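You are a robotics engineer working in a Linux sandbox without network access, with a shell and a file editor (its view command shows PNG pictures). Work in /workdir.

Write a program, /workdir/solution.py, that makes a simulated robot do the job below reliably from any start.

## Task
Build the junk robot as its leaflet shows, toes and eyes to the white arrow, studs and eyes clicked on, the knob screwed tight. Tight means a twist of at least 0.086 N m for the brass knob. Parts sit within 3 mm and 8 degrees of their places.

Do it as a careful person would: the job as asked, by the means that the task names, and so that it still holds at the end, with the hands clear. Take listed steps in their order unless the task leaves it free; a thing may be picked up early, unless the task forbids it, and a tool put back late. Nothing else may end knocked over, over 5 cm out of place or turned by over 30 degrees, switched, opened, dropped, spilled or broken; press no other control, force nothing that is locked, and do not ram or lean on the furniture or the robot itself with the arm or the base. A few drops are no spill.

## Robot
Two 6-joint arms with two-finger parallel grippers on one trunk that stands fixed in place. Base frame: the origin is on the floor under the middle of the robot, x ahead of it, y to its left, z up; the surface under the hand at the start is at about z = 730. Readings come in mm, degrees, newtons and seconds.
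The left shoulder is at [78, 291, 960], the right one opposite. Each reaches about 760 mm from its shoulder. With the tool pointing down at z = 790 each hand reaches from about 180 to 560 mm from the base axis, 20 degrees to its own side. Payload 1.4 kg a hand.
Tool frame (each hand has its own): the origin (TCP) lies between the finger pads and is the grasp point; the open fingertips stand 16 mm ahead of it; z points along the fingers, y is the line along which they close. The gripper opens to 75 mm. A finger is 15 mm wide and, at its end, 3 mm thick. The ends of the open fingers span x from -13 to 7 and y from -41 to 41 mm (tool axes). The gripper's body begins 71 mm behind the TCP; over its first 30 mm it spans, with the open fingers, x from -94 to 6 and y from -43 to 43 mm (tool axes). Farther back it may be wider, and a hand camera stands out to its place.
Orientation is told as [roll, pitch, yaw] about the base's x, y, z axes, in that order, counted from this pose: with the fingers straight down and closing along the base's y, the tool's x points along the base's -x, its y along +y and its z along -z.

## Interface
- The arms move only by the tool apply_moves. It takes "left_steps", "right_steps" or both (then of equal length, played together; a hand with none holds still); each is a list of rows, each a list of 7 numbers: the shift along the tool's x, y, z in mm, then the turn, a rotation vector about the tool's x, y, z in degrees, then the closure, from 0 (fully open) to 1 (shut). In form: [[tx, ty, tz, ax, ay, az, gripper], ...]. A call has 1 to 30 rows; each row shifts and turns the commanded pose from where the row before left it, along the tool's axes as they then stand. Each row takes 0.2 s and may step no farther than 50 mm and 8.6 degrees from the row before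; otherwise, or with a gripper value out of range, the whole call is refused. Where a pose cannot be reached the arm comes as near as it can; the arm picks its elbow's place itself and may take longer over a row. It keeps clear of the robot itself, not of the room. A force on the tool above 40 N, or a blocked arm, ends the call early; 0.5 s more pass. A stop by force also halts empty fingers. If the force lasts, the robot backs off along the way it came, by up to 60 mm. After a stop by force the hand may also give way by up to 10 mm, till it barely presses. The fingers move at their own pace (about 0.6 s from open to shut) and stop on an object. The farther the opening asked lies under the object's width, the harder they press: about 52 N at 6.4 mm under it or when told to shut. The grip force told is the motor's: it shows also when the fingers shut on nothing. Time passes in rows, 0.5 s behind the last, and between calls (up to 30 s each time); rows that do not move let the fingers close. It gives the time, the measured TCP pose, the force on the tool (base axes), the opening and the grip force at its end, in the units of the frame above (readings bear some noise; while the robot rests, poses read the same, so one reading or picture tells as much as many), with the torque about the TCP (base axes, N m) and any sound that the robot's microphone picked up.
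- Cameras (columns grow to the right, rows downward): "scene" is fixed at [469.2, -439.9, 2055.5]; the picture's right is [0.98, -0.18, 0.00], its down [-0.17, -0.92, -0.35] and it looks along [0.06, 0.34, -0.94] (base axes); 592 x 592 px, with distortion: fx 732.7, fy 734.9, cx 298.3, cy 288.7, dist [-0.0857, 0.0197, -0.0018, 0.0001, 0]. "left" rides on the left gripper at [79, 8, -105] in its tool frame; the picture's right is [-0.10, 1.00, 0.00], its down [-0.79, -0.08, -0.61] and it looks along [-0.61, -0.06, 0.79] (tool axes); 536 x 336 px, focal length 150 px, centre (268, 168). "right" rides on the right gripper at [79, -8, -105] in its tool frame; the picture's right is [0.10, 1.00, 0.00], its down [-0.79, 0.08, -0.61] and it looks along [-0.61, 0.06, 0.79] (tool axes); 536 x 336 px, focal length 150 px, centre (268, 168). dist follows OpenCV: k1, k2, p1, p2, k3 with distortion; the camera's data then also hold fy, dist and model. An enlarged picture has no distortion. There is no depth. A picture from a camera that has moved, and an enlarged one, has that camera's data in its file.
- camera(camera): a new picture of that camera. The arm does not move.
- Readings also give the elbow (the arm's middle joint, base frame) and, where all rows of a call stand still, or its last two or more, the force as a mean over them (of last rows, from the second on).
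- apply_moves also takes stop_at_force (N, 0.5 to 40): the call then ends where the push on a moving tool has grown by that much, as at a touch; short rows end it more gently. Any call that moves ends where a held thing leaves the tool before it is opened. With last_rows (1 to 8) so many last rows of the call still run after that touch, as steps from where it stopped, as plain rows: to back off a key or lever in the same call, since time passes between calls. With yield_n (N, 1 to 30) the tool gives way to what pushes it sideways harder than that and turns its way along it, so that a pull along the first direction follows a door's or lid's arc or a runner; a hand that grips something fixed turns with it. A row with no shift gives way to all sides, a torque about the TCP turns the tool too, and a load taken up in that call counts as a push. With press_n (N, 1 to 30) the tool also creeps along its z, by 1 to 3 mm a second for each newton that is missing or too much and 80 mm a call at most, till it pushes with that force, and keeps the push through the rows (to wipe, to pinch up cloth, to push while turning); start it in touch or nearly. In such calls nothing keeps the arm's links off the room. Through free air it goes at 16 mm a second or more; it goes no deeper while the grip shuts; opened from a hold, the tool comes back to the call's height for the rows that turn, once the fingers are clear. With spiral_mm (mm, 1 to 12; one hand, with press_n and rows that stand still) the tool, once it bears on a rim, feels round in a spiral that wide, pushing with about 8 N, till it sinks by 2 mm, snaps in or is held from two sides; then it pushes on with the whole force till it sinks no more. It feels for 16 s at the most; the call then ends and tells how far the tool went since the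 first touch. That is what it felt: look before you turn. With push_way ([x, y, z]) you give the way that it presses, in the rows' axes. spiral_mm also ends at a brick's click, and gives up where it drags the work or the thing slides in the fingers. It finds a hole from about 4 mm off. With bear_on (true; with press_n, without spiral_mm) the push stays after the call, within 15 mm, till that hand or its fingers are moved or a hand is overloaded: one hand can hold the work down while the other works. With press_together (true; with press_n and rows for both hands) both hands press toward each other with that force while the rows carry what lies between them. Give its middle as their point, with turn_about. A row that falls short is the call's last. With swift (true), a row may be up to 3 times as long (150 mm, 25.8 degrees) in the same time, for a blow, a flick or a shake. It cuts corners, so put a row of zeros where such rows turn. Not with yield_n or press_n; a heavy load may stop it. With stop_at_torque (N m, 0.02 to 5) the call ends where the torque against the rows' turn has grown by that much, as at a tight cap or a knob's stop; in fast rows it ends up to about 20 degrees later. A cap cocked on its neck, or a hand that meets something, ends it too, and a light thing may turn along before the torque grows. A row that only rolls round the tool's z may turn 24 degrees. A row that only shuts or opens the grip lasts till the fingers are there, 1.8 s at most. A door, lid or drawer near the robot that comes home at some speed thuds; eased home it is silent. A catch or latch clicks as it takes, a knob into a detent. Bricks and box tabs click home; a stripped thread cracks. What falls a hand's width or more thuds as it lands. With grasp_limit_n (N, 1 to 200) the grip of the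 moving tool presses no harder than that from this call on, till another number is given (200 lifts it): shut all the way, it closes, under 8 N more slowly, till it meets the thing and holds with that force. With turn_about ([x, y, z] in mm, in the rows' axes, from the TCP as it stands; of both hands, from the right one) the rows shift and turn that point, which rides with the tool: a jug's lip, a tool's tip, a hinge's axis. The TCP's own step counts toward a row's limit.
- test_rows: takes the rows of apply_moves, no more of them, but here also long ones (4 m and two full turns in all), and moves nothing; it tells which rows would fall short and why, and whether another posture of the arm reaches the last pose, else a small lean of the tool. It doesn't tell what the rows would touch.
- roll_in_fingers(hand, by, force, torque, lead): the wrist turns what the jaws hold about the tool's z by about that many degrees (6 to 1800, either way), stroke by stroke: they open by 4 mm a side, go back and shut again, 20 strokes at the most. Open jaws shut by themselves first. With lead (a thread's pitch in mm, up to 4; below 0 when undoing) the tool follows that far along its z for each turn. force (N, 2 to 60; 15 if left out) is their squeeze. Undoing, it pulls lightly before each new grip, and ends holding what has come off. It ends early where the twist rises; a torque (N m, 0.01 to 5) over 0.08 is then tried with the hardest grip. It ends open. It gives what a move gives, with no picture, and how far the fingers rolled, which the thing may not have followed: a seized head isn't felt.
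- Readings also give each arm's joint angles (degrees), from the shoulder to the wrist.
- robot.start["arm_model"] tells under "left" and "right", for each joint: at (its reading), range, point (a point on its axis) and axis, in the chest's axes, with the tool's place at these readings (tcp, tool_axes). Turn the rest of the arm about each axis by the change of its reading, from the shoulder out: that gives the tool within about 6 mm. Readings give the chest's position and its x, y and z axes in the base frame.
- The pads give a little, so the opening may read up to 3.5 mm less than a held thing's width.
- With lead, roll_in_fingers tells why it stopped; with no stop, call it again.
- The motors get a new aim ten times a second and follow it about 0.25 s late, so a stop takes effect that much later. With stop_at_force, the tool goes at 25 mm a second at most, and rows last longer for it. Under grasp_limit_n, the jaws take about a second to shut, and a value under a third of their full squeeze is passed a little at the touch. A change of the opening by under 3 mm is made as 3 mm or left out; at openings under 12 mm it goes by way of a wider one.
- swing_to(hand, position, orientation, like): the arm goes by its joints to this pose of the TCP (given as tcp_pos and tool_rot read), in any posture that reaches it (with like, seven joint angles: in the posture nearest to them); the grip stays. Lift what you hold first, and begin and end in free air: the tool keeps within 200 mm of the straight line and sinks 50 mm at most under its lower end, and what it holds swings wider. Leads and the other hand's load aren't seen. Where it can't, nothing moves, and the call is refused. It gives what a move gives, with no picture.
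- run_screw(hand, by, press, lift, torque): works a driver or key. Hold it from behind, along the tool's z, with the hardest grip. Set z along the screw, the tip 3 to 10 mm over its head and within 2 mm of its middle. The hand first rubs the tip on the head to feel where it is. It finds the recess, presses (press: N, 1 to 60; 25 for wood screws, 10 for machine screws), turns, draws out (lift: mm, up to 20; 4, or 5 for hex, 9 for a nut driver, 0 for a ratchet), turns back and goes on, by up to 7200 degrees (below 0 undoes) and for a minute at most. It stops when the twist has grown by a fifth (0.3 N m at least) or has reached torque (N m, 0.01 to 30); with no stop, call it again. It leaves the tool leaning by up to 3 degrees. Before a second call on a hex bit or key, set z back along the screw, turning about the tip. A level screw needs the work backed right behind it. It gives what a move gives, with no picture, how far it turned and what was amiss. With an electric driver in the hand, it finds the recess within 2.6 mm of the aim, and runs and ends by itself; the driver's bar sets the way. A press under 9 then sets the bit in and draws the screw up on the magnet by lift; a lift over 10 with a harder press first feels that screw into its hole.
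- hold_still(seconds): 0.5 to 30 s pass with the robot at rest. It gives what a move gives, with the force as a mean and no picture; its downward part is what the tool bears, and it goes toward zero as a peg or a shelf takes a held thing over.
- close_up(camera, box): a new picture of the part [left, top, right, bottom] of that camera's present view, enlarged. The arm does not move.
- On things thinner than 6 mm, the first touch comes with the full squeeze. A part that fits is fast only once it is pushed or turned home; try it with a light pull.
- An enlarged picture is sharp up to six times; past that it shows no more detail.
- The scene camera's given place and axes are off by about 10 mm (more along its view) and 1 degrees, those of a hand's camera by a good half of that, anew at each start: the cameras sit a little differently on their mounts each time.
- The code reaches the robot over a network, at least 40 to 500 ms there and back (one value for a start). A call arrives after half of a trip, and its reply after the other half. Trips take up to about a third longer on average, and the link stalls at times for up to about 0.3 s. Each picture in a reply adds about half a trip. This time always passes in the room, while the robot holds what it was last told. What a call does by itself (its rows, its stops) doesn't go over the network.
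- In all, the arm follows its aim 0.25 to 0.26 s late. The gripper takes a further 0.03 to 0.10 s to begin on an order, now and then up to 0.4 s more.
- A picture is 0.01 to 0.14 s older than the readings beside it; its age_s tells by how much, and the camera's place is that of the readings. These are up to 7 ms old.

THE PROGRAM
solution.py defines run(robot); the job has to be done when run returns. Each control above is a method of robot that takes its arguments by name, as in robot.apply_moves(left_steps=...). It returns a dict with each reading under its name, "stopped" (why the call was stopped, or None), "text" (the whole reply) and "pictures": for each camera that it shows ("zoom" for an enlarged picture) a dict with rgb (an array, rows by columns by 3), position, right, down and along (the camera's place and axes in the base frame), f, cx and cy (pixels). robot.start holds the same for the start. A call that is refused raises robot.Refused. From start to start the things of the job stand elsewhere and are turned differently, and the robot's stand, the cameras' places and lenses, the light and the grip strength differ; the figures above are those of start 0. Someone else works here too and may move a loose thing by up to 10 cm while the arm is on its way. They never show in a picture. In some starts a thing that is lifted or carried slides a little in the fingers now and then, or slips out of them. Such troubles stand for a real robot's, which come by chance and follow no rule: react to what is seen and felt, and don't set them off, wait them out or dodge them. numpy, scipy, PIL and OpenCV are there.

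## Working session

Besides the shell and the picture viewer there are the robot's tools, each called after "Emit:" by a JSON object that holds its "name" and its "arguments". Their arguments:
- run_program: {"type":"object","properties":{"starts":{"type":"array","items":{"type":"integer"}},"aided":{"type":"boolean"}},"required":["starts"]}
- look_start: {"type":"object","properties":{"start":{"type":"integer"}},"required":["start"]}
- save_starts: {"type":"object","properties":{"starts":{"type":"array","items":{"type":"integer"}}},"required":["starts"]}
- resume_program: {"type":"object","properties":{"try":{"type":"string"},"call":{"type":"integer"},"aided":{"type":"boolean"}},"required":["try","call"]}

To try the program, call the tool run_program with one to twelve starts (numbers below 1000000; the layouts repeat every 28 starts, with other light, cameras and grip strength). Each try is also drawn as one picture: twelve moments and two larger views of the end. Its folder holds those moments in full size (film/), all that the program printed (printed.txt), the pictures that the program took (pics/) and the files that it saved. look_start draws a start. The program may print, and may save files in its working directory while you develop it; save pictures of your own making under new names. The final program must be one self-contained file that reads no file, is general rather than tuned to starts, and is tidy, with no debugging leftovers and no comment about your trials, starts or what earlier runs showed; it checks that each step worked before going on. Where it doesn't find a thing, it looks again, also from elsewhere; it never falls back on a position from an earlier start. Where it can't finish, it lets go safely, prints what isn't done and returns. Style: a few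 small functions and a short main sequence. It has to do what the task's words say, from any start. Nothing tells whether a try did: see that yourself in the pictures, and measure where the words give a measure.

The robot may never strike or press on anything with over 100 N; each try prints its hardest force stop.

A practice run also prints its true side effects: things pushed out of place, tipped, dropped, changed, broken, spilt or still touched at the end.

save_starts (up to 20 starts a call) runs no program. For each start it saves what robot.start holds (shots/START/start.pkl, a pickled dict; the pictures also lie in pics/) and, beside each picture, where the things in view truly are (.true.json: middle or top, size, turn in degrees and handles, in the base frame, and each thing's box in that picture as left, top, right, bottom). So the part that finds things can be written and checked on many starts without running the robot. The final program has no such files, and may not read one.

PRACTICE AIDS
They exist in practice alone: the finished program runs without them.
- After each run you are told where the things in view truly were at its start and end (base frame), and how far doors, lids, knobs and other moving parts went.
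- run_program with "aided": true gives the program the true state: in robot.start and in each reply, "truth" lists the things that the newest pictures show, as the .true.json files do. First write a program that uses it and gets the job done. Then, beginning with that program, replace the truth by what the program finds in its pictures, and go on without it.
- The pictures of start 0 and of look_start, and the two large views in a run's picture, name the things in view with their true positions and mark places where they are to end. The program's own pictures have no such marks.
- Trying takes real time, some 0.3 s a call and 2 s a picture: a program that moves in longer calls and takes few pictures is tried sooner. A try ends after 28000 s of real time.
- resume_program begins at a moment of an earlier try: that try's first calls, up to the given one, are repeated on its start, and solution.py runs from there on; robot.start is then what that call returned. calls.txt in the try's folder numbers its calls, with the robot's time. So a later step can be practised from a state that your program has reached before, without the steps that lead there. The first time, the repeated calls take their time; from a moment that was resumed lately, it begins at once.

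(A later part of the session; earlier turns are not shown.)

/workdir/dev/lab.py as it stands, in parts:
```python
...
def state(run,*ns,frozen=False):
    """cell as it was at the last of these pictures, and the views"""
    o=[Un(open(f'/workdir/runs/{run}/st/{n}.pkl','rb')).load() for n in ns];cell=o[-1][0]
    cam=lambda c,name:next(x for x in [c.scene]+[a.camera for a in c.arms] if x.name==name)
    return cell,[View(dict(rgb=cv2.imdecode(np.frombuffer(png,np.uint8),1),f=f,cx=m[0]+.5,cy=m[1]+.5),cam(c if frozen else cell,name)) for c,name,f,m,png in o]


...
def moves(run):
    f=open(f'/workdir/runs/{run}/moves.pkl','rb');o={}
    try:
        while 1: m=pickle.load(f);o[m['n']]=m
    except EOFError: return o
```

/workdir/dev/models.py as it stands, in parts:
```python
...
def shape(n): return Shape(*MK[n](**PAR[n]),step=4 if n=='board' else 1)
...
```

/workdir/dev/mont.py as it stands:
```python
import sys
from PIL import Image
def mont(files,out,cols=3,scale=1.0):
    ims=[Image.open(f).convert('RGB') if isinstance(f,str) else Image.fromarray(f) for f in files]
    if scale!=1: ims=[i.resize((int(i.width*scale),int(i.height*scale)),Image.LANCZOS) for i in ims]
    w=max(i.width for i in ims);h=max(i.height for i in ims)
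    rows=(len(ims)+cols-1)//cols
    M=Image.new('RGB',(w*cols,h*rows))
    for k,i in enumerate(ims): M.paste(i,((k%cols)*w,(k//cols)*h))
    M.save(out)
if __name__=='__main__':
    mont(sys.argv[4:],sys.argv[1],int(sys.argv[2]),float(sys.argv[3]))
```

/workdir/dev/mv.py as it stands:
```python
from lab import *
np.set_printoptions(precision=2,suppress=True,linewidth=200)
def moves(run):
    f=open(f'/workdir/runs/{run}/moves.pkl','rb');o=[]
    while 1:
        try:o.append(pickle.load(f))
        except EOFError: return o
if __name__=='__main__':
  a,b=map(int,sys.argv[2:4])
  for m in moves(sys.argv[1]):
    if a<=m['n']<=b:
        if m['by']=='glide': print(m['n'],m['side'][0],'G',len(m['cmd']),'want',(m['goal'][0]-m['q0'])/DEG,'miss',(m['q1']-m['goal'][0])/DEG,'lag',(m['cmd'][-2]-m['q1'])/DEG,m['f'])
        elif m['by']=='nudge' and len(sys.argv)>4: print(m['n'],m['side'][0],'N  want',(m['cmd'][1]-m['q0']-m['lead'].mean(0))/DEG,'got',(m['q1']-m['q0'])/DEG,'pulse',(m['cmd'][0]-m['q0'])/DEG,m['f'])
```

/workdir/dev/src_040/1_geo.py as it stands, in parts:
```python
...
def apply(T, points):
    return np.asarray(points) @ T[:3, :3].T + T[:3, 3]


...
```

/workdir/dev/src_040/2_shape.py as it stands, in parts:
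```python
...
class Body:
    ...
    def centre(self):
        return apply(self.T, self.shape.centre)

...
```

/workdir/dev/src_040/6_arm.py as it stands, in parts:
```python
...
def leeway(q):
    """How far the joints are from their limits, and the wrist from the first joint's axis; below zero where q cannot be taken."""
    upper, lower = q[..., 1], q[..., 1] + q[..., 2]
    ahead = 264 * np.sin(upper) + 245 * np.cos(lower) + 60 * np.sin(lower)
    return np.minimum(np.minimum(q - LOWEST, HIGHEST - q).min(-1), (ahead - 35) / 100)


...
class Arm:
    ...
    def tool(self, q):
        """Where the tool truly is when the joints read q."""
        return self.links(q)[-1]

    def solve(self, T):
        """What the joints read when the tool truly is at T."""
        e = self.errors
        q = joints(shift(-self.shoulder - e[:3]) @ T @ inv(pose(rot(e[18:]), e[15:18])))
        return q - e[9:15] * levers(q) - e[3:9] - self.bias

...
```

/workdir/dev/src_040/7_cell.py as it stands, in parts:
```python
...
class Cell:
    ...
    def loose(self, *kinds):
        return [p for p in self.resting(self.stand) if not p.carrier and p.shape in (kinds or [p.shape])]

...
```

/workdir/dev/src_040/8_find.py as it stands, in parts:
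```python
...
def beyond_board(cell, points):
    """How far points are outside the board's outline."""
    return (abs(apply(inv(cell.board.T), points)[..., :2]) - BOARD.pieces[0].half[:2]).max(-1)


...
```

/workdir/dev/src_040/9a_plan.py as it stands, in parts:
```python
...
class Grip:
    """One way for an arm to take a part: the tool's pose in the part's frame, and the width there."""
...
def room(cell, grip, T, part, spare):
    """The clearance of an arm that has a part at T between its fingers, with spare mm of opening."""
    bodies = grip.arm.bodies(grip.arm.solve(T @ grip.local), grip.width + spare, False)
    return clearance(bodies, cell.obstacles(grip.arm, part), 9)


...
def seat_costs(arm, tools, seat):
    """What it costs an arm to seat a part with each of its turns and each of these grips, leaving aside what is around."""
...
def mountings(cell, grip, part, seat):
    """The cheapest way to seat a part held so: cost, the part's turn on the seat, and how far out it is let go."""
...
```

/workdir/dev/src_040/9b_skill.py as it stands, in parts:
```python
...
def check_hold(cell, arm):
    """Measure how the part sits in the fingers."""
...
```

```bash
cd /workdir/dev; cat > t_mnt.py <<'E'
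from t_plan import *
def why(run,n,si):
    cell,(v,)=state(run,n);arm=next(a for a in cell.arms if a.held);arm.camera.zoom=lambda *a:v
    main.snap=lambda*a:0
    seat=next(s for s in cell.seats if s.kind is arm.held.shape and not s.part)
    for tag in('before','after'):
        if tag=='after': check_hold(cell,arm)
        grip=Grip(arm,inv(arm.hold),arm.gap);part=arm.held
        grip.width=min((g[1] for g in part.shape.grips),key=lambda w:abs(w-arm.gap))
        costs=seat_costs(arm,grip.local,seat)[:,0];o=[]
        for k in np.argsort(costs)[:3]:
            if costs[k]==np.inf: break
            Ts=[seat.at(out)@seat.turns[k][0] for out in(seat.peg+12,6,0)]
            o.append(f'c{costs[k]:.1f} lee{[round(float(leeway(arm.solve(T@grip.local))/DEG)) for T in Ts]} room{[round(float(room(cell,grip,T,part,6)),1) for T in Ts]}')
        if not o: o=['lee %.1f'%max(leeway(arm.solve(seat.at(seat.peg+12)@t@grip.local))/DEG for t,_ in seat.turns)]
        print(run,n,tag,arm.side,grip.width,grip.local[:3,3].round(1),'%.1f'%mountings(cell,grip,part,seat)[0],*o)
for r,ns in(('200',(1255,1357,1400)),('190',(1077,1111,1146)),('193',(907,944)),('187',(1365,))):
    for n in ns: why('040_start'+r,n,0)
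E
python3 t_mnt.py; grep -vE "trim|  marks|  tried|sees" ../runs/040_start190/log.txt | awk -F'[# ]' '$2>=1000 && $2<=1480' | cut -c1-150
```

```text
040_start200 1255 before right 19 [ 4.6 13.5  8.4] 3.0 c2.1 lee[17, 16, 16] room[9.0, -0.2, -1.8] c2.1 lee[14, 15, 15] room[8.2, 2.9, 0.7] c2.1 lee[14, 13, 13] room[9.0, -1.7, -2.7]
040_start200 1255 after right 19 [ 3.7 13.9  7. ] inf c2.1 lee[17, 17, 17] room[9.0, -1.5, -2.8] c2.1 lee[15, 15, 16] room[9.0, 3.5, -0.4] c2.1 lee[14, 14, 13] room[9.0, -2.6, -2.7]
040_start200 1357 before right 19 [-10.7   0.    8.9] 3.5 c2.1 lee[14, 13, 13] room[9.0, -0.9, -3.0] c2.1 lee[12, 11, 11] room[9.0, -1.1, -3.6] c2.2 lee[10, 8, 7] room[9.0, -1.4, -2.3]
040_start200 1357 after right 19 [-9.8 -0.   8.1] inf c2.1 lee[14, 13, 13] room[9.0, -1.5, -3.1] c2.1 lee[12, 11, 11] room[9.0, -1.8, -3.5] c2.2 lee[8, 6, 5] room[9.0, -2.1, -2.3]
040_start200 1400 before right 19 [-10.   -2.7   9.1] 3.5 c2.1 lee[13, 12, 12] room[9.0, -0.4, -2.9] c2.2 lee[11, 10, 9] room[9.0, -0.7, -3.3] c2.2 lee[9, 8, 8] room[9.0, -1.1, -2.2]
040_start200 1400 after right 19 [-12.3  -3.5   7.2] inf c2.3 lee[12, 12, 11] room[9.0, -2.7, -2.9] c2.3 lee[10, 9, 8] room[9.0, -2.2, -3.4] c2.4 lee[9, 7, 7] room[9.0, -1.7, -2.5]
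040_start190 1077 before right 17.4 [ 4.4  5.3 15.9] 1.5 c0.8 lee[22, 24, 24] room[-8.8, 5.4, 2.6] c0.9 lee[21, 21, 21] room[-20.9, -8.2, -4.6] c1.1 lee[16, 17, 17] room[-32.0, -17.3, -13.8]
040_start190 1077 after right 17.4 [ 4.5  6.3 15.4] inf c0.8 lee[21, 24, 23] room[-3.8, 7.3, 2.3] c1.0 lee[21, 21, 20] room[-20.1, -7.8, -4.3] c1.1 lee[16, 17, 17] room[-27.3, -17.7, -14.2]
040_start190 1111 before right 17.4 [ 4.7  5.6 16. ] 1.3 c0.8 lee[23, 23, 23] room[-10.6, 3.3, 2.6] c0.9 lee[20, 20, 20] room[-22.9, -9.1, -5.5] c1.1 lee[15, 16, 16] room[-32.7, -17.9, -16.3]
040_start190 1111 after right 17.4 [ 5.   7.9 15.3] inf c0.9 lee[19, 22, 23] room[-3.1, 7.1, 2.1] c1.0 lee[22, 21, 21] room[-14.7, -5.5, -1.8] c1.1 lee[17, 17, 17] room[-29.1, -13.8, -11.6]
040_start190 1146 before right 17.4 [ 4.   4.8 17. ] 1.2 c0.8 lee[23, 23, 23] room[-10.5, 3.9, 3.7] c0.9 lee[20, 20, 20] room[-22.0, -9.0, -5.4] c1.1 lee[5, 10, 11] room[7.6, 9.0, 3.7]
040_start190 1146 after right 17.4 [ 4.1  6.3 16.9] inf c0.8 lee[21, 23, 23] room[-5.5, 7.9, 3.5] c0.9 lee[21, 20, 20] room[-19.1, -8.6, -5.4] c1.1 lee[16, 17, 17] room[-28.6, -18.2, -15.3]
040_start193 907 before left 17.4 [-5.2  6.2 -6.8] 0.9 c0.7 lee[12, 18, 20] room[9.0, 7.4, 1.8] c0.8 lee[13, 19, 20] room[9.0, 7.4, 1.4] c0.8 lee[11, 18, 20] room[9.0, 7.8, 2.2]
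040_start193 907 after left 17.4 [-5.2  6.  -4.6] inf c0.7 lee[12, 18, 20] room[9.0, 5.2, -0.2] c0.8 lee[13, 18, 19] room[9.0, 5.2, -0.5] c0.8 lee[12, 18, 20] room[9.0, 5.8, -0.2]
040_start193 944 before left 17.4 [-2.8  7.8 -6.4] 1.0 c0.8 lee[8, 15, 16] room[7.3, 7.4, 1.8] c0.9 lee[9, 15, 17] room[6.6, 7.6, 1.8] c0.9 lee[8, 15, 17] room[8.6, 7.0, 1.4]
040_start193 944 after left 17.4 [-3.1  7.7 -4.1] inf c0.8 lee[10, 16, 18] room[9.0, 5.4, -0.6] c0.8 lee[10, 17, 18] room[9.0, 5.4, -0.2] c0.9 lee[10, 16, 18] room[9.0, 4.8, -0.6]
040_start187 1365 before right 25.5 [-9.  -0.  19.6] 2.3 c2.2 lee[0, 4, 4] room[9.0, 7.5, 6.6]
040_start187 1365 after right 25.5 [-9.1  0.2 19.5] inf lee -3.0
#1000   plan 0.71
#1000 take red cog left lean 30.0 [291.3  108.93 748.1 ]
#1010   gap 14.9 16 [-0.2 -0.8 -0.5]
#1012   hold 0.56 [-0.18  0.08 -0.03  0.18 -0.23  0.33]
#1012   mounting 0.53 0
#1016   hold 0.59 [ 0.12  0.   -0.2   0.08  0.23  0.18]
#1020   work 0.53 [ 1.67 -1.38 12.4 ] [-0.81  0.47  0.93] [-1.5  2.5  0.2]
#1023   work 0.53 [ 2.63  0.09 12.19] [-0.47  0.27  0.89] [0.3 2.2 0. ]
#1026   work 0.53 [-0.32  0.26 -5.53] [-0.56  0.33  3.66] [-0.3  0.3 -0.1]
#1029   work 0.5 [  0.19   0.12 -14.41] [ 0.74 -0.44  0.48] [-2.   2.6  0.4]
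#1037   seat 0.52 [ 0.1  -0.26  0.54] [-0.11 -0.16  6.07]
#1037 == ckpt clock 2072 cpu 213 real 2311
#1037 ==== seat 10 spring arm
#1039   best turn 0.88 0.0
#1039   plan 3.93
#1039 take spring arm left lean 30.0 [536.27 132.97 748.1 ]
#1053   gap 16.5 17.4 [ 1.9 -1.1 -1.3]
#1055   hold 0.71 [-0.07  0.01  0.29  0.58  0.02  0.94]
#1060   hold 0.72 [-0.11 -0.05  0.11 -0.05 -0.26  0.08]
#1061   laid [ 3.59 -1.45  0.25  0.04 -0.15 -0.03] [ 0.1  0.  -0.9]
#1064   plan 1.85
#1064 take spring arm right lean 52.5 [344.46 194.36 748.1 ]
#1075   gap 16.5 17.4 [-0.5 -0.7 -0.3]
#1077   hold 0.51 [-0.85  0.31  0.3   2.33  0.38  2.62]
#1077   mounting inf None
#1077 !! Trying again: the spring arm cannot be seated as it is held
#1083   hold 0.63 [-0.28  0.04  0.45  2.63  0.04  1.96]
#1084   laid [1.31 0.86 0.68 0.   0.09 0.19] [ 0.2 -0.8 -0.5]
#1099   best turn 0.91 0.0
#1099   plan 2.12
#1099 take spring arm right lean 52.5 [325.7  246.93 748.1 ]
#1109   gap 16.5 17.4 [0.8 0.8 0.1]
#1111   hold 0.59 [-1.63  0.16  1.09  5.48  0.36  4.6 ]
#1111   mounting inf None
#1111 !! Trying again: the spring arm cannot be seated as it is held
#1117   hold 0.65 [-0.11  0.07  0.16 -0.01  0.06  0.1 ]
#1118   laid [ 1.44 -0.5  -0.4  -0.35  0.26 -0.25] [ 0.2 -0.3 -0.7]
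#1132   best turn 0.91 0.0
#1132   plan 2.81
#1132 take spring arm right lean 52.5 [318.08 205.26 748.1 ]
#1144   gap 16.5 17.4 [-0.9  0.2 -0.3]
#1146   hold 0.52 [-0.78  0.51  0.89  3.09  0.33  3.09]
#1146   mounting inf None
#1146 !! Trying again: the spring arm cannot be seated as it is held
#1152   hold 0.65 [-0.08 -0.19  0.12  2.6  -0.04  1.88]
#1153   laid [ 3.44  0.95  1.33  0.2  -0.58 -0.32] [ 0.7  0.6 -0.3]
#1168   best turn 0.91 0.0
#1168   plan 2.33
#1168 take spring arm right lean 52.5 [322.45 148.34 748.1 ]
#1181   gap 16.8 17.4 [0.7 0.8 0.7]
#1183   hold 0.65 [-0.87 -0.02  1.03 -1.25  0.44 -0.25]
#1183   mounting 1.58 0
#1190   hold 0.67 [-0.4  -0.12  0.64  4.06  0.43  2.02]
#1194   work 0.56 [-0.92 -1.09 11.19] [-0.22 -0.35  0.69] [-0.6  0.9 -0.2]
#1198   work 0.52 [-0.48 -1.81 10.41] [-0.32 -0.52  0.63] [1.8 5.5 0.1]
#1203   work 0.54 [-1.09  1.53  9.6 ] [-0.42 -0.68  0.17] [ 0.3  1.2 -0.7]
#1206   work 0.54 [-0.82  0.48  9.81] [-0.44 -0.71  0.45] [ 0.9  3.8 -1.5]
#1209   work 0.52 [ 0.22 -1.18 -1.63] [-0.57 -0.93 -1.56] [ 0.  -0.3 -0.5]
#1212   work 0.55 [ 0.04 -0.82 -1.95] [-0.55 -0.89 -1.55] [ 0.4  3.6 -0.4]
#1215   work 0.44 [  0.67   0.22 -16.02] [-0.61 -1.02 -4.1 ] [ 1.   0.1 -1.3]
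#1218   work 0.47 [ -0.3   -0.83 -18.92] [-0.04 -0.06  0.61] [ 0.9  1.3 -1.2]
#1221   work 0.43 [ -0.26  -0.26 -21.15] [0.49 0.82 1.3 ] [-0.4 -2.8 -0.5]
#1228   seat 0.57 [ 0.09 -0.43  0.23] [ 0.15  0.11 -0.44]
#1228 == ckpt clock 2440 cpu 256 real 2843
#1228 ==== seat 11 spring arm
#1230   best turn 1.27 -80.0
#1230 turn stand left -65.45 -80.0 [0. 0. 0.]
#1243   gap 45.2 45.8 [0.9 0.2 1.1]
#1248 turn stand left -11.36 -17.04 [0. 0. 0.]
#1260   gap 47.2 45.8 [-1.   1.2  1.5]
#1264 turn stand left -8.42 -8.42 [0. 0. 0.]
#1276   gap 46.9 45.8 [-0.3 -0.5  1.1]
#1280   plan 9.0
#1280 take brass knob left lean 30.0 [500.49   2.74 753.05]
#1291   gap 24.8 25.5 [-2.   1.   0.3]
#1293   hold 0.5 [ 0.08  0.06 -0.97  0.21 -0.21  0.  ]
#1297   hold 0.48 [-0.03  0.03  0.08  0.16 -0.01  0.88]
#1298   laid [-0.93  0.82  0.04 -0.05  0.49 -0.25] [-3.3 -1.1  2.5]
#1301   plan 9.0
#1301 !! Trying again: the spring arm is out of reach
#1313   best turn 0.53 0.0
#1313   plan 9.0
#1313 !! Trying again: the spring arm is out of reach
#1324   best turn 0.53 0.0
#1324   plan 9.0
#1324 !! Trying again: the spring arm is out of reach
#1335   best turn 0.53 0.0
#1335   plan 9.0
#1335 !! Trying again: the spring arm is out of reach
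#1346   best turn 0.53 0.0
#1346   plan 9.0
#1346 !! Trying again: the spring arm is out of reach
#1357   best turn 0.53 0.0
#1357   plan 9.0
#1357 drag spring arm left [695.74  94.47 768.49] [-54.9   26.58   0.  ] 6 [-25.82  85.98 -52.47  -3.87  24.86  60.55]
#1381 found spring arm 0.64 [650.13  93.39 748.1 ] 0.0 False
#1382 SOUND right hand out of reach, approached as far as the arm can: row 6 (row 6: the arm would meet the robot's body; short by 5.0 mm and 0.0 degr
#1393 examined spring arm 0.66 [650.1   93.15 748.49] [-0.03 -0.24  0.39]
#1393   plan 9.0
#1393 drag spring arm left [632.57  64.2  767.99] [-60.79   0.6    0.  ] 6 [-23.58  66.7  -24.49  -5.83   8.45   2.75]
#1415 found spring arm 0.58 [602.46 105.53 748.28] 0.83 False
#1424 examined spring arm 0.72 [602.02 105.53 748.97] [-0.45 -0.    0.68]
#1424   plan 4.04
#1424 take spring arm right lean 45.0 [602.02 105.53 748.1 ]
#1439   gap 16.5 17.4 [ 3.8  3.1 -0.6]
#1441   hold 0.6 [-0.45 -0.11 -0.05 -0.71 -0.08 -0.81]
#1444   hold 0.59 [-0.1  -0.09  0.14  0.09 -1.56 -0.21]
#1445   laid [ 0.66  0.8  -0.16  0.32 -0.18 -0.18] [ 0.5 -0.3 -0.8]
#1448   plan 1.24
#1448 take spring arm left lean 30.0 [491.02   8.15 748.1 ]
#1464   gap 16.5 17.4 [-0.6  0.   0.6]
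#1466   hold 0.69 [-2.27  0.05  0.77  3.33  0.16  6.57]
#1466   mounting 1.13 0
#1472   hold 0.73 [-0.24  0.01  0.34  0.02  0.1   0.  ]
#1476   work 0.61 [-3.31 -5.44 10.26] [-0.14  0.05  0.61] [-1.3  3.2 -1.1]
```

```bash
cd /workdir/dev; grep -vE "trim|  marks|  tried|sees" ../runs/040_start192/log.txt | awk -F'[# ]' '$2>=1600 && $2<=1860' | cut -c1-170; python3 mv.py 040_start192 1660 1670 | cut -c1-220; grep -E "^#(166[6-9]|171[7-9]) " ../runs/040_start192/log.txt | cut -c1-300; grep -E "^(166[6-9])" ../runs/040_start192/calls.txt | cut -c1-400
```

```text
#1603   stroke 8 -129.57 -0.03
#1605   out 3.5
#1609   stroke 8 -129.48 0.03
#1611   out 3.21
#1615   stroke 8 -129.64 0.0
#1617   out 2.75
#1621   stroke 8 -129.68 0.0
#1623   out 2.28
#1627   stroke 8 -129.64 0.02
#1629   out 1.9
#1633   stroke 8 -129.35 -0.01
#1635   out 1.63
#1639   stroke 8 -129.57 0.02
#1641   out 1.21
#1645   stroke 8 -129.37 0.04
#1647   out 0.83
#1651   stroke 8 -129.59 0.01
#1653   out 0.49
#1657   stroke 8 -129.67 0.0
#1659   out 0.13
#1663   stroke 8 -129.63 0.07
#1665   out -0.06
#1669 !! Trying again: stopped in row 26 (left hand): the held thing left the tool; the commanded pose is now the measured one
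#1690   seat 0.46 [-0.   -0.45  0.12] [ 0.45 -0.51  2.69]
#1707   stroke 8 -129.77 0.02
#1709   out -0.14
#1713   stroke 8 -129.96 0.05
#1715   out -0.16
#1719 !! Trying again: stopped in row 27 (left hand): the held thing left the tool; the commanded pose is now the measured one
#1740   seat 0.42 [-0.21 -0.13  0.37] [-0.57  0.58  1.44]
#1755 !! Trying again: stopped in row 30 (left hand): the held thing left the tool; the commanded pose is now the measured one
#1776   seat 0.42 [-0.1  -0.13  0.1 ] [0.24 0.19 2.82]
#1790 !! Trying again: stopped in row 30 (left hand): the held thing left the tool; the commanded pose is now the measured one
#1810   seat 0.45 [-0.1  -0.32  0.12] [-0.78  0.93  0.47]
#1824   stroke 8 -129.39 0.07
#1826   out -0.1
#1830   stroke 8 -129.94 0.03
#1832   out -0.15
#1836   stroke 8 -129.47 0.08
#1838   out -0.25
#1842   stroke 8 -129.54 0.06
#1844   out -0.19
#1847   stroke 28 -29.64 0.08
#1854   stroke 30 -27.05 0.1
1662 l G 35 want [ 19.97   6.67  -8.85  12.34 -71.2  143.02] miss [ 0.02 -0.05 -0.08  0.5  -0.51 -0.68] lag [ 0.58  0.95 -1.14  0.77 -0.24  1.57] [ 1.2 -0.8 -0.5]
1664 l G 25 want [ -19.73   -6.52    8.95  -13.07   71.42 -142.25] miss [-0.05 -0.06 -0.09  0.14 -0.05 -0.11] lag [-0.71  0.96 -1.13  1.13  1.23 -1.31] [-1.   1.6 -0.7]
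#1669 !! Trying again: stopped in row 26 (left hand): the held thing left the tool; the commanded pose is now the measured one
#1719 !! Trying again: stopped in row 27 (left hand): the held thing left the tool; the commanded pose is now the measured one
1666 3160.4 s apply_moves
1667 3166.5 s apply_moves
1668 3167.3 s swing_to
1669 3168.0 s swing_to
```

```bash
cd /workdir/dev; grep -vE "trim|  marks|  tried" ../runs/040_start186/log.txt | awk -F'[# ]' '$2>=1215 && $2<=1340' | cut -c1-170
```

```text
#1215   work 0.49 [ -0.11   0.25 -24.05] [ 0.32  0.02 -0.  ] [ 3.2 -1.5  2. ]
#1221   seat 0.49 [-0.07  0.16  0.03] [ 0.03 -0.1  -1.54]
#1221 == ckpt clock 2165 cpu 299 real 2564
#1221 ==== seat 18 brass knob
#1223   plan 1.48
#1223 take brass knob left lean 52.5 [ 460.63 -166.04  753.53]
#1230   sees 0.17 0.87 [-0.86 -0.08  2.59 -1.21  0.89 -2.03]
#1230 !! Trying again: the brass knob does not lie as expected
#1250 examined brass knob 0.33 [ 460.68 -166.35  753.24] [ 0.05 -0.31 -0.29]
#1250   plan 1.22
#1250 take brass knob left lean 22.5 [ 460.68 -166.35  753.24]
#1258   sees 0.22 0.63 [ 2.23 -1.29 -0.75 -0.91 -2.81 -1.75]
#1260   sees 0.25 0.63 [ 0.02 -0.48 -0.01  0.18  0.54  0.34]
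#1264   gap 25.2 25.5 [ 0.8 -1.9 -0.2]
#1266   hold 0.2 [-0.81 -0.5  -1.35 -1.79 -0.31  0.75]
#1266 !! Trying again: the brass knob has slipped
#1273   hold 0.22 [ -8.2   -1.29   6.05  -3.61 -12.1   -0.03]
#1274   laid [-0.77  0.6  -3.5   0.16  0.25  0.26] [-0.1 -0.6 -1.2]
#1277   sees 0.06 0.43 [ 0.66 -2.83  0.    0.   -0.    0.37]
#1277 !! Trying again: the brass knob does not lie as expected
#1296 examined brass knob 0.46 [359.84  -8.04 753.57] [ 9.73 -0.83  0.52]
#1296   plan 1.39
#1296 take brass knob right lean 60.0 [359.84  -8.04 753.57]
#1304   sees 0.52 0.85 [-0.05 -0.35  0.9  -2.51 -4.14 -0.23]
#1306   sees 0.45 0.84 [ 0.1  -0.04  0.42  0.37  0.31 -0.16]
#1309   gap 24.6 25.5 [-1.6 -1.7  0.1]
#1311   hold 0.41 [-1.16  0.59 -0.36  0.13 -1.54 -0.14]
#1311   mounting 0.65 0
#1316   hold 0.44 [ 1.41 -0.08 -1.93 -0.98  2.7  -0.21]
#1320   work 0.43 [-2.91 -4.89  3.44] [-5.05  5.39 -0.  ] [-1.2 -0.8 -0.6]
#1323   work 0.49 [-1.13 -0.23 11.03] [-0.95 -0.72 -0.  ] [-0.8  0.4 -0.1]
#1330   work 0.49 [ 0.38 -0.45 10.85] [-1.07 -1.25 -0.  ] [-0.9 -1.1 -0.4]
#1333   work 0.43 [-0.27 -0.11 -4.3 ] [-1.51 -0.35 -0.  ] [-1.6 -0.3  0.5]
```

```bash
cd /workdir/runs; for r in 040_start*; do echo -n "$r: "; awk '/  stroke/{ if ($3>8) printf "%s:%s ", $3,$5; else n++} /  out /{o=$3} /==== seat 1[38]/{printf "|%s ",$4} END{print " light",n,"out",o}' $r/log.txt; done; grep -h '!!' 040_start*/log.txt | cut -d' ' -f3- | sort | uniq -c | sort -rn | cut -c1-150; grep -h SOUND 040_start*/log.txt | cut -d' ' -f3-12 | sed 's/[0-9]\+/N/g' | sort | uniq -c | sort -rn | head -20
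```

```text
040_start178: |13 |13 |18 28:0.18 30:0.16 |13 |18 |13 |18  light 19 out 0.29
040_start186: |13 |13 |18 28:0.1 30:0.13 32:0.15 |13 |18 |13 |18  light 19 out 0.21
040_start187: |13 |13 |18 28:0.24 30:0.19 |13 |18 |13 |18  light 18 out 0.1
040_start188: |13 |13 |18 28:0.19 30:0.11 |13 |18 |13 |18  light 20 out 0.08
040_start190: |13 |13 |18 28:0.19 30:0.18 |13 |18 |13 |18  light 19 out 0.1
040_start192: |13 |13 |18 28:0.08 30:0.1 32:0.12 34:0.12 36:0.12 38:0.11 40:0.22 42:0.24 |13 |18 |13 |18  light 23 out -0.19
040_start193: |13 |13 |18 28:0.22 30:0.14 |13 |18 |13 |18  light 20 out 0.39
040_start197: |13 |13 |18 28:0.19 30:0.19 |13 |18 |13 |18  light 18 out 0.12
040_start200: |13 |13 |18 28:0.18 30:0.13 |13 |18 |13 |18  light 19 out 0.22
040_start204: |13 |13 |18 28:0.19 30:0.07 32:0.11 34:0.15 36:0.17 |13 |18 |13 |18  light 19 out 0.37
040_start212: |13 |13 |18 28:0.24 30:0.23 |13 |18 |13 |18  light 18 out 0.41
      5 Trying again: the spring arm is out of reach
      5 Trying again: the spring arm cannot be seated as it is held
      5 Trying again: the left arm falls short
      3 Trying again: the left arm would pass its limits
      3 Trying again: the eye is out of reach
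      3 Trying again: the eye cannot be seated as it is held
      3 Trying again: the brass knob does not lie as expected
      2 Trying again: stopped in row 30 (left hand): the held thing left the tool; the commanded pose is now the measured one
      1 Trying again: the spring arm does not lie as expected
      1 Trying again: the shoulder stud has slipped
      1 Trying again: the shoulder stud does not go onto its peg
      1 Trying again: the eye has slipped
      1 Trying again: the eye does not show on its peg
      1 Trying again: the eye does not lie as expected
      1 Trying again: the collar cog is not between the fingers
      1 Trying again: the collar cog does not show on its peg
      1 Trying again: the china bead has slipped
      1 Trying again: the china bead has been moved
      1 Trying again: the brass knob has slipped
      1 Trying again: the brass knob cannot be seated as it is held
      1 Trying again: stopped in row 6 (right hand): the held thing left the tool; the commanded pose is now the measured one
      1 Trying again: stopped in row 27 (left hand): the held thing left the tool; the commanded pose is now the measured one
      1 Trying again: stopped in row 26 (left hand): the held thing left the tool; the commanded pose is now the measured one
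      1 Trying again: no spring arm is in sight
      1 GAVE UP eye
     43 heard: snap
      5 left hand out of reach, approached as far as the
      3 right hand out of reach, approached as far as the
      1 heard: thud
      1 heard: pop
```

```bash
cd /workdir/dev; grep -E "====|take|drag|found spring|gone|examined spring|!!" ../runs/040_start190/log.txt | awk -F'[# ]' '$2<=1000' | cut -c1-130; ls ../runs/040_start190/ck*|tr '\n' ' '; ls ../runs/040_start200/ck* | tr '\n' ' '
```

```text
#25 found spring arm 0.65 [680.54  83.06 746.1 ] 5.74 False
#25 found spring arm 0.49 [541.67 124.63 748.53] 8.46 False
#118 examined spring arm 0.64 [680.28  83.16 746.53] [-0.25  0.1   0.43]
#125 examined spring arm 0.71 [541.72 125.09 748.6 ] [0.04 0.46 0.07]
#149 ==== seat 0 copper shoe
#151 take copper shoe right lean 52.5 [399.14  -0.22 748.15]
#208 ==== seat 1 copper shoe
#210 take copper shoe right lean 45.0 [581.96  67.58 748.15]
#232 take copper shoe left lean 30.0 [385.22  67.33 748.15]
#286 ==== seat 2 red reel
#288 take red reel left lean 15.0 [463.34  81.16 758.1 ]
#359 ==== seat 3 red reel
#361 take red reel left lean 37.5 [563.69  -9.68 758.15]
#417 ==== seat 4 china bead
#419 take china bead left lean 7.5 [351.17 151.19 749.1 ]
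#423 gone blue bead [248.1  148.36 749.1 ]
#473 ==== seat 5 china bead
#493 take china bead left lean 7.5 [269.44 183.83 749.1 ]
#554 ==== seat 6 tea tin
#556 take spice tin left lean 37.5 [598.46 182.67 760.1 ]
#579 take eye left lean 45.0 [630.31  32.43 747.45]
#601 drag spring arm left [677.46 114.23 769.4 ] [-57.5   28.79   0.  ] 6 [-13.68  72.19 -34.24  -2.67  -1.85 -38.7 ]
#624 found spring arm 0.63 [681.95  82.58 745.92] 5.26 False
#632 examined spring arm 0.64 [681.39  82.04 746.82] [-0.56 -0.54  0.9 ]
#632 drag spring arm left [678.91 114.22 768.91] [-59.14  22.35   0.  ] 6 [-12.95  71.27 -26.99 -12.47  -0.6  -50.1 ]
#654 found spring arm 0.61 [682.15  81.49 746.46] 6.66 False
#661 examined spring arm 0.69 [682.21  81.58 746.76] [0.07 0.08 0.31]
#661 drag spring arm left [681.78 112.62 769.18] [-49.07  23.6    0.  ] 6 [-17.42  71.22 -29.48  -9.9   -5.2   41.82]
#680 found spring arm 0.64 [683.05  81.05 745.8 ] 7.02 False
#687 examined spring arm 0.67 [682.63  80.86 746.52] [-0.42 -0.19  0.72]
#687 drag spring arm left [681.52 110.28 768.99] [-57.85  26.05   0.  ] 6 [-19.08  71.68 -29.55 -10.58  -0.26  47.5 ]
#708 found spring arm 0.63 [684.8   79.96 745.72] 7.53 False
#715 examined spring arm 0.68 [684.09  79.91 746.34] [-0.71 -0.05  0.62]
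#715 drag spring arm left [683.65 110.35 769.27] [-56.2   31.27   0.  ] 6 [-17.76  72.4  -32.01  -8.08  -3.86  43.38]
#735 found spring arm 0.62 [686.48  78.9  745.11] 7.6 False
#742 examined spring arm 0.69 [685.96  79.25 746.2 ] [-0.52  0.35  1.09]
#742 drag spring arm left [683.13 111.07 769.28] [-54.71  30.35   0.  ] 6 [-13.2   72.19 -29.09 -12.16  -0.86 -49.08]
#763 found spring arm 0.62 [690.2   73.45 743.9 ] 9.6 False
#772 examined spring arm 0.63 [690.05  73.36 744.  ] [-0.14 -0.09  0.1 ]
#772 drag spring arm left [685.64 103.76 769.2 ] [-58.75  11.63   0.  ] 6 [-15.53  72.84 -30.43 -12.12   6.   -43.88]
#795 found spring arm 0.61 [688.93  72.81 745.36] 9.96 False
#803 examined spring arm 0.66 [688.88  72.96 745.01] [-0.05  0.15 -0.34]
#803 drag spring arm left [690.59 103.55 769.94] [-61.7    5.46   0.  ] 6 [-14.02  74.69 -34.37 -10.     0.58 -45.33]
#822 found spring arm 0.6 [691.05  75.33 745.73] 12.29 False
#829 examined spring arm 0.7 [691.13  75.35 745.02] [ 0.08  0.01 -0.71]
#829 take tea tin left lean 22.5 [394.39 389.51 824.2 ]
#849 gone spring arm [541.72 125.09 748.1 ]
#878 ==== seat 7 shoulder stud
#892 found spring arm 0.48 [535.99 132.94 748.1 ] 0.0 False
#899 examined spring arm 0.67 [536.27 132.97 747.99] [ 0.27  0.03 -0.11]
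#899 take shoulder stud left lean 37.5 [485.35 -94.54 748.05]
#945 ==== seat 8 shoulder stud
#947 take shoulder stud left lean -15.0 [367.98 478.31 736.05]
#982 ==== seat 9 red cog
#1000 take red cog left lean 30.0 [291.3  108.93 748.1 ]
../runs/040_start190/ck1037.pkl ../runs/040_start190/ck1228.pkl ../runs/040_start190/ck149.pkl ../runs/040_start190/ck1498.pkl ../runs/040_start190/ck1551.pkl ../runs/040_start190/ck1596.pkl ../runs/040_start190/ck1656.pkl ../runs/040_start190/ck1874.pkl ../runs/040_start190/ck1903.pkl ../runs/040_start190/ck1957.pkl ../runs/040_start190/ck2014.pkl ../runs/040_start190/ck208.pkl ../runs/040_start190/ck2198.pkl ../runs/040_start190/ck2207.pkl ../runs/040_start190/ck2209.pkl ../runs/040_start190/ck2216.pkl ../runs/040_start190/ck2218.pkl ../runs/040_start190/ck2228.pkl ../runs/040_start190/ck2235.pkl ../runs/040_start190/ck2243.pkl ../runs/040_start190/ck286.pkl ../runs/040_start190/ck359.pkl ../runs/040_start190/ck417.pkl ../runs/040_start190/ck473.pkl ../runs/040_start190/ck554.pkl ../runs/040_start190/ck878.pkl ../runs/040_start190/ck945.pkl ../runs/040_start190/ck982.pkl ../runs/040_start200/ck1057.pkl ../runs/040_start200/ck1119.pkl ../runs/040_start200/ck135.pkl ../runs/040_start200/ck1609.pkl ../runs/040_start200/ck1627.pkl ../runs/040_start200/ck1681.pkl ../runs/040_start200/ck1722.pkl ../runs/040_start200/ck1900.pkl ../runs/040_start200/ck1909.pkl ../runs/040_start200/ck1911.pkl ../runs/040_start200/ck1917.pkl ../runs/040_start200/ck1919.pkl ../runs/040_start200/ck1927.pkl ../runs/040_start200/ck1934.pkl ../runs/040_start200/ck1943.pkl ../runs/040_start200/ck216.pkl ../runs/040_start200/ck263.pkl ../runs/040_start200/ck313.pkl ../runs/040_start200/ck360.pkl ../runs/040_start200/ck406.pkl ../runs/040_start200/ck453.pkl ../runs/040_start200/ck597.pkl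 ../runs/040_start200/ck665.pkl ../runs/040_start200/ck705.pkl ../runs/040_start200/ck776.pkl ../runs/040_start200/ck844.pkl ../runs/040_start200/ck935.pkl ../runs/040_start200/ck993.pkl 
```

```bash
cd /workdir/dev; python3 mv.py 040_start190 601 614 | cut -c1-220; python3 mv.py 040_start190 634 644 | cut -c1-220;  python3 mv.py 040_start190 1358 1372 | cut -c1-220; ls ../runs/040_start190/ov | awk '$0>"0600" && $0<"0700" || $0>"1357" && $0<"1395"' | tr '\n' ' '; grep -E "^#(60[0-9]|61[0-9]|63[3-9]|64[0-9]|13[56][0-9]) " ../runs/040_start190/log.txt | cut -c1-150
```

```text
603 l G 19 want [ 26.32  47.05 -79.77  20.61 -14.58 -26.99] miss [ 0.31 -1.31  2.28 -1.09 -0.21  0.01] lag [ 0.37  2.6  -3.28  1.88 -0.79 -1.02] [-3.7  1.5  0.4]
607 l G 8 want [ 0.14  3.16 -2.   -1.01 -0.54  0.49] miss [ 0.27 -0.49  0.38  0.   -0.57  0.44] lag [ 0.41  1.78 -1.38 -0.99 -0.43  0.68] [ 0.3 -0.6  0.7]
610 l G 8 want [-0.37  3.11 -1.12 -1.64  1.38 -0.46] miss [ 0.01 -0.35 -0.95  0.24 -0.05 -0.16] lag [-0.61  1.89 -0.24 -1.23  0.88 -0.85] [ 0.4 -0.3  0.4]
612 l G 31 want [  1.63 -10.57  32.03 -11.05  -0.61   1.77] miss [-0.21 -2.08 -1.27 -6.14 -0.74 -0.49] lag [0.75 0.17 2.16 5.14 0.03 1.39] [-0.6  0.7  5.5]
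613 l G 8 want [ 0.   -6.56  0.85  5.71  0.    0.  ] miss [-0.15  0.33 -0.28 -0.11 -0.04 -0.03] lag [ 0.12 -2.24  1.17  0.9   0.1  -0.03] [-0.5  0.3 -0.2]
634 r G 48 want [-106.64  -86.02   62.77   62.67  -14.68   82.27] miss [-0.1   0.82 -0.06 -0.26 -0.    0.28] lag [-0.52  0.67 -1.14 -1.28  1.07 -1.1 ] [ 1.6 -0.4 -0.8]
635 l G 13 want [ -4.78   9.37  13.68 -37.02   2.59 -53.28] miss [-0.17  0.17 -0.92  1.21  0.22  0.06] lag [-0.42  1.27  1.9  -2.2   0.44 -1.07] [ 1.4 -1.4  0.2]
636 l G 5 want [ 0.13  2.6  -3.56  0.49 -0.19 -0.08] miss [ 0.03 -0.21 -0.61  0.48  0.04  0.13] lag [ 0.66  1.56 -0.79  0.6  -0.79 -0.17] [-1.3 -0.8  0. ]
639 l G 9 want [-0.08  1.95  0.07 -1.59  0.1  -0.26] miss [ 0.06 -0.27  0.1   0.06 -0.07 -0.11] lag [ 0.03  1.73 -0.02 -1.35  0.62 -0.93] [0.4 0.2 0.9]
640 l G 8 want [-0.06  3.05 -1.08 -1.86  0.07  0.11] miss [-0.03 -0.7   0.31 -1.11  0.02 -0.11] lag [ 0.12  2.3  -1.41 -0.21 -0.12  1.07] [-0.3 -0.6  0.5]
641 l G 30 want [ 0.96 -8.65 28.33 -8.47 -0.19  1.41] miss [-0.03 -2.41 -0.71 -6.58 -0.45 -0.37] lag [ 0.7   0.64  1.99  5.26 -0.32  1.33] [0.3 0.  4.3]
642 l G 8 want [-0.   -7.05  1.44  5.6   0.    0.  ] miss [-0.08  0.6   0.18 -0.31  0.05 -0.03] lag [ 0.17 -2.37  1.1   1.15 -0.14  0.02] [ 0.2 -1.  -0.8]
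643 l G 6 want [ 0.26  1.63 -3.52  1.9  -0.22  0.14] miss [-0.03 -0.06  0.18 -0.23  0.    0.06] lag [ 0.7   1.66 -1.28  1.22 -0.78  0.9 ] [0.1 0.2 0.4]
1360 l G 50 want [-100.67  107.14  -74.09  -72.42   25.04   60.6 ] miss [-0.62  0.2  -0.26  0.41  0.13 -0.57] lag [ 0.2   1.5  -1.5  -1.31  0.68  1.31] [-1.5  0.8  0.5]
1363 l G 6 want [ 0.68  1.64 -1.02 -0.67 -0.24 -0.17] miss [-0.15 -0.44 -0.21 -0.13 -0.08  0.18] lag [ 0.56  2.04 -1.42 -0.98 -0.65 -1.07] [-1.2 -0.3  1.5]
1366 l G 8 want [ 0.22  2.39 -0.86 -1.88 -1.08 -0.15] miss [-0.1  -0.12 -0.8  -0.25  0.22 -0.03] lag [ 0.58  1.94 -0.72 -0.79 -0.91 -0.95] [-1.   0.7  0.1]
1368 l G 35 want [  0.03 -14.26  40.2  -15.41  -1.53  -1.  ] miss [-0.09 -2.63 -1.66 -7.19  0.53  0.82] lag [ 0.27  1.08  2.32  6.14 -1.22 -1.79] [ 0.4 -0.4  4.7]
1369 l G 8 want [ 0.   -6.98  2.48  4.49 -0.    0.  ] miss [ 0.18  0.6  -0.52  0.45  0.1   0.18] lag [ 0.   -2.15  1.18  0.88 -0.07 -0.16] [-0.3  0.7  0. ]
1370 l G 8 want [ 0.   -2.84  0.52  2.33 -0.    0.  ] miss [ 0.08  0.23  0.21 -0.07 -0.02  0.11] lag [ 0.1  -2.08  0.71  1.18  0.04 -0.09] [ 0.5 -0.9 -0.3]
1372 l G 44 want [100.66 -86.54  38.46  89.37 -24.06 -59.89] miss [ 0.21 -0.9  -0.04  0.34  0.03  0.19] lag [ 0.28 -1.06  0.86  0.81 -0.72 -1.17] [-0.2 -0.7 -0.3]
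0601_see.jpg 0605_hand.jpg 0606_see.jpg 0627_hand.jpg 0631_hand.jpg 0632_exam.jpg 0637_hand.jpg 0638_see.jpg 0657_hand.jpg 0660_hand.jpg 0661_exam.jpg 0664_hand.jpg 0665_see.jpg 0683_hand.jpg 0686_hand.jpg 0687_exam.jpg 0690_hand.jpg 0691_see.jpg 1361_hand.jpg 1362_see.jpg 1389_hand.jpg 1392_hand.jpg 1393_exam.jpg #601   sees 0.56 0.84 [-1.76  1.37 -0.    0.   -0.    0.97]
#601   marks [ 15.77 -11.01]
#601 drag spring arm left [677.46 114.23 769.4 ] [-57.5   28.79   0.  ] 6 [-13.68  72.19 -34.24  -2.67  -1.85 -38.7 ]
#606   sees 0.71 0.8 [-0.08 -0.06 -0.01 -0.02 -0.   -0.3 ]
#609   trim 2 [ 0.17 -0.43 -4.15]
#638   sees 0.71 0.8 [-0.99  0.28  0.43 -0.15  0.55 -0.33]
#639   trim 0 [-0.35 -0.34 -2.29]
#1357   best turn 0.53 0.0
#1357   plan 9.0
#1357 drag spring arm left [695.74  94.47 768.49] [-54.9   26.58   0.  ] 6 [-25.82  85.98 -52.47  -3.87  24.86  60.55]
#1362   sees 0.74 0.82 [-0.47  0.21 -0.07  0.65  0.26  0.92]
#1365   trim 2 [ 0.36 -0.42  1.73]
```

```bash
cd /workdir/dev; python3 mont.py /tmp/m.png 2 1 ../runs/040_start190/ov/0632_exam.jpg ../runs/040_start190/ov/0638_see.jpg ../runs/040_start190/ov/0606_see.jpg ../runs/040_start190/ov/1362_see.jpg; cat > t_.py <<'E'
from t_plan import *
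M=moves('040_start190')
for st,ns in((606,(610,612)),(638,(640,641)),(1362,(1366,1368))):
    cell,_=state('040_start190',st);arm=cell.arms[0];p=max(cell.loose(LIMB),key=lambda p:p.centre[0])
    print('ring',apply(p.T,[0,0,6]).round(),beyond_board(cell,apply(p.T,[0,0,6])).round(),'fork',apply(p.T,[0,-62,6]).round(),beyond_board(cell,apply(p.T,[0,-62,6])).round(),p.T[2,2])
    for n in ns:
        T=arm.tool(M[n]['q1']);print(n,apply(inv(p.T)@T,box((-6.5,5.5),(0,),(16,))).round(1).tolist(),apply(T,box((-6.5,5.5),(0,),(16,)))[:,2].round(1))
E
python3 t_.py
```

```text
ring [676.  50. 744.] 11.0 fork [684. 111. 749.] -27.0 0.99685284860826
610 [[-14.1, -66.0, 21.6], [-8.0, -58.3, 14.8]] [764.5 757.2]
612 [[52.7, -83.6, 4.4], [59.0, -75.9, -2.4]] [749.5 742.3]
ring [676.  49. 744.] 12.0 fork [686. 110. 749.] -24.0 0.9966805056898997
640 [[-11.0, -69.2, 20.5], [-6.5, -59.5, 15.1]] [764.2 758. ]
641 [[57.9, -80.6, 4.8], [62.6, -71.0, -0.6]] [749.6 743.4]
ring [674.  47. 739.] 12.0 fork [706.  99. 750.] -3.0 0.9819627538320028
1366 [[-13.0, -57.2, 18.6], [-5.7, -65.1, 13.3]] [761.9 758.2]
1368 [[45.0, -48.0, 17.7], [52.2, -55.9, 12.2]] [759.2 755.3]
```

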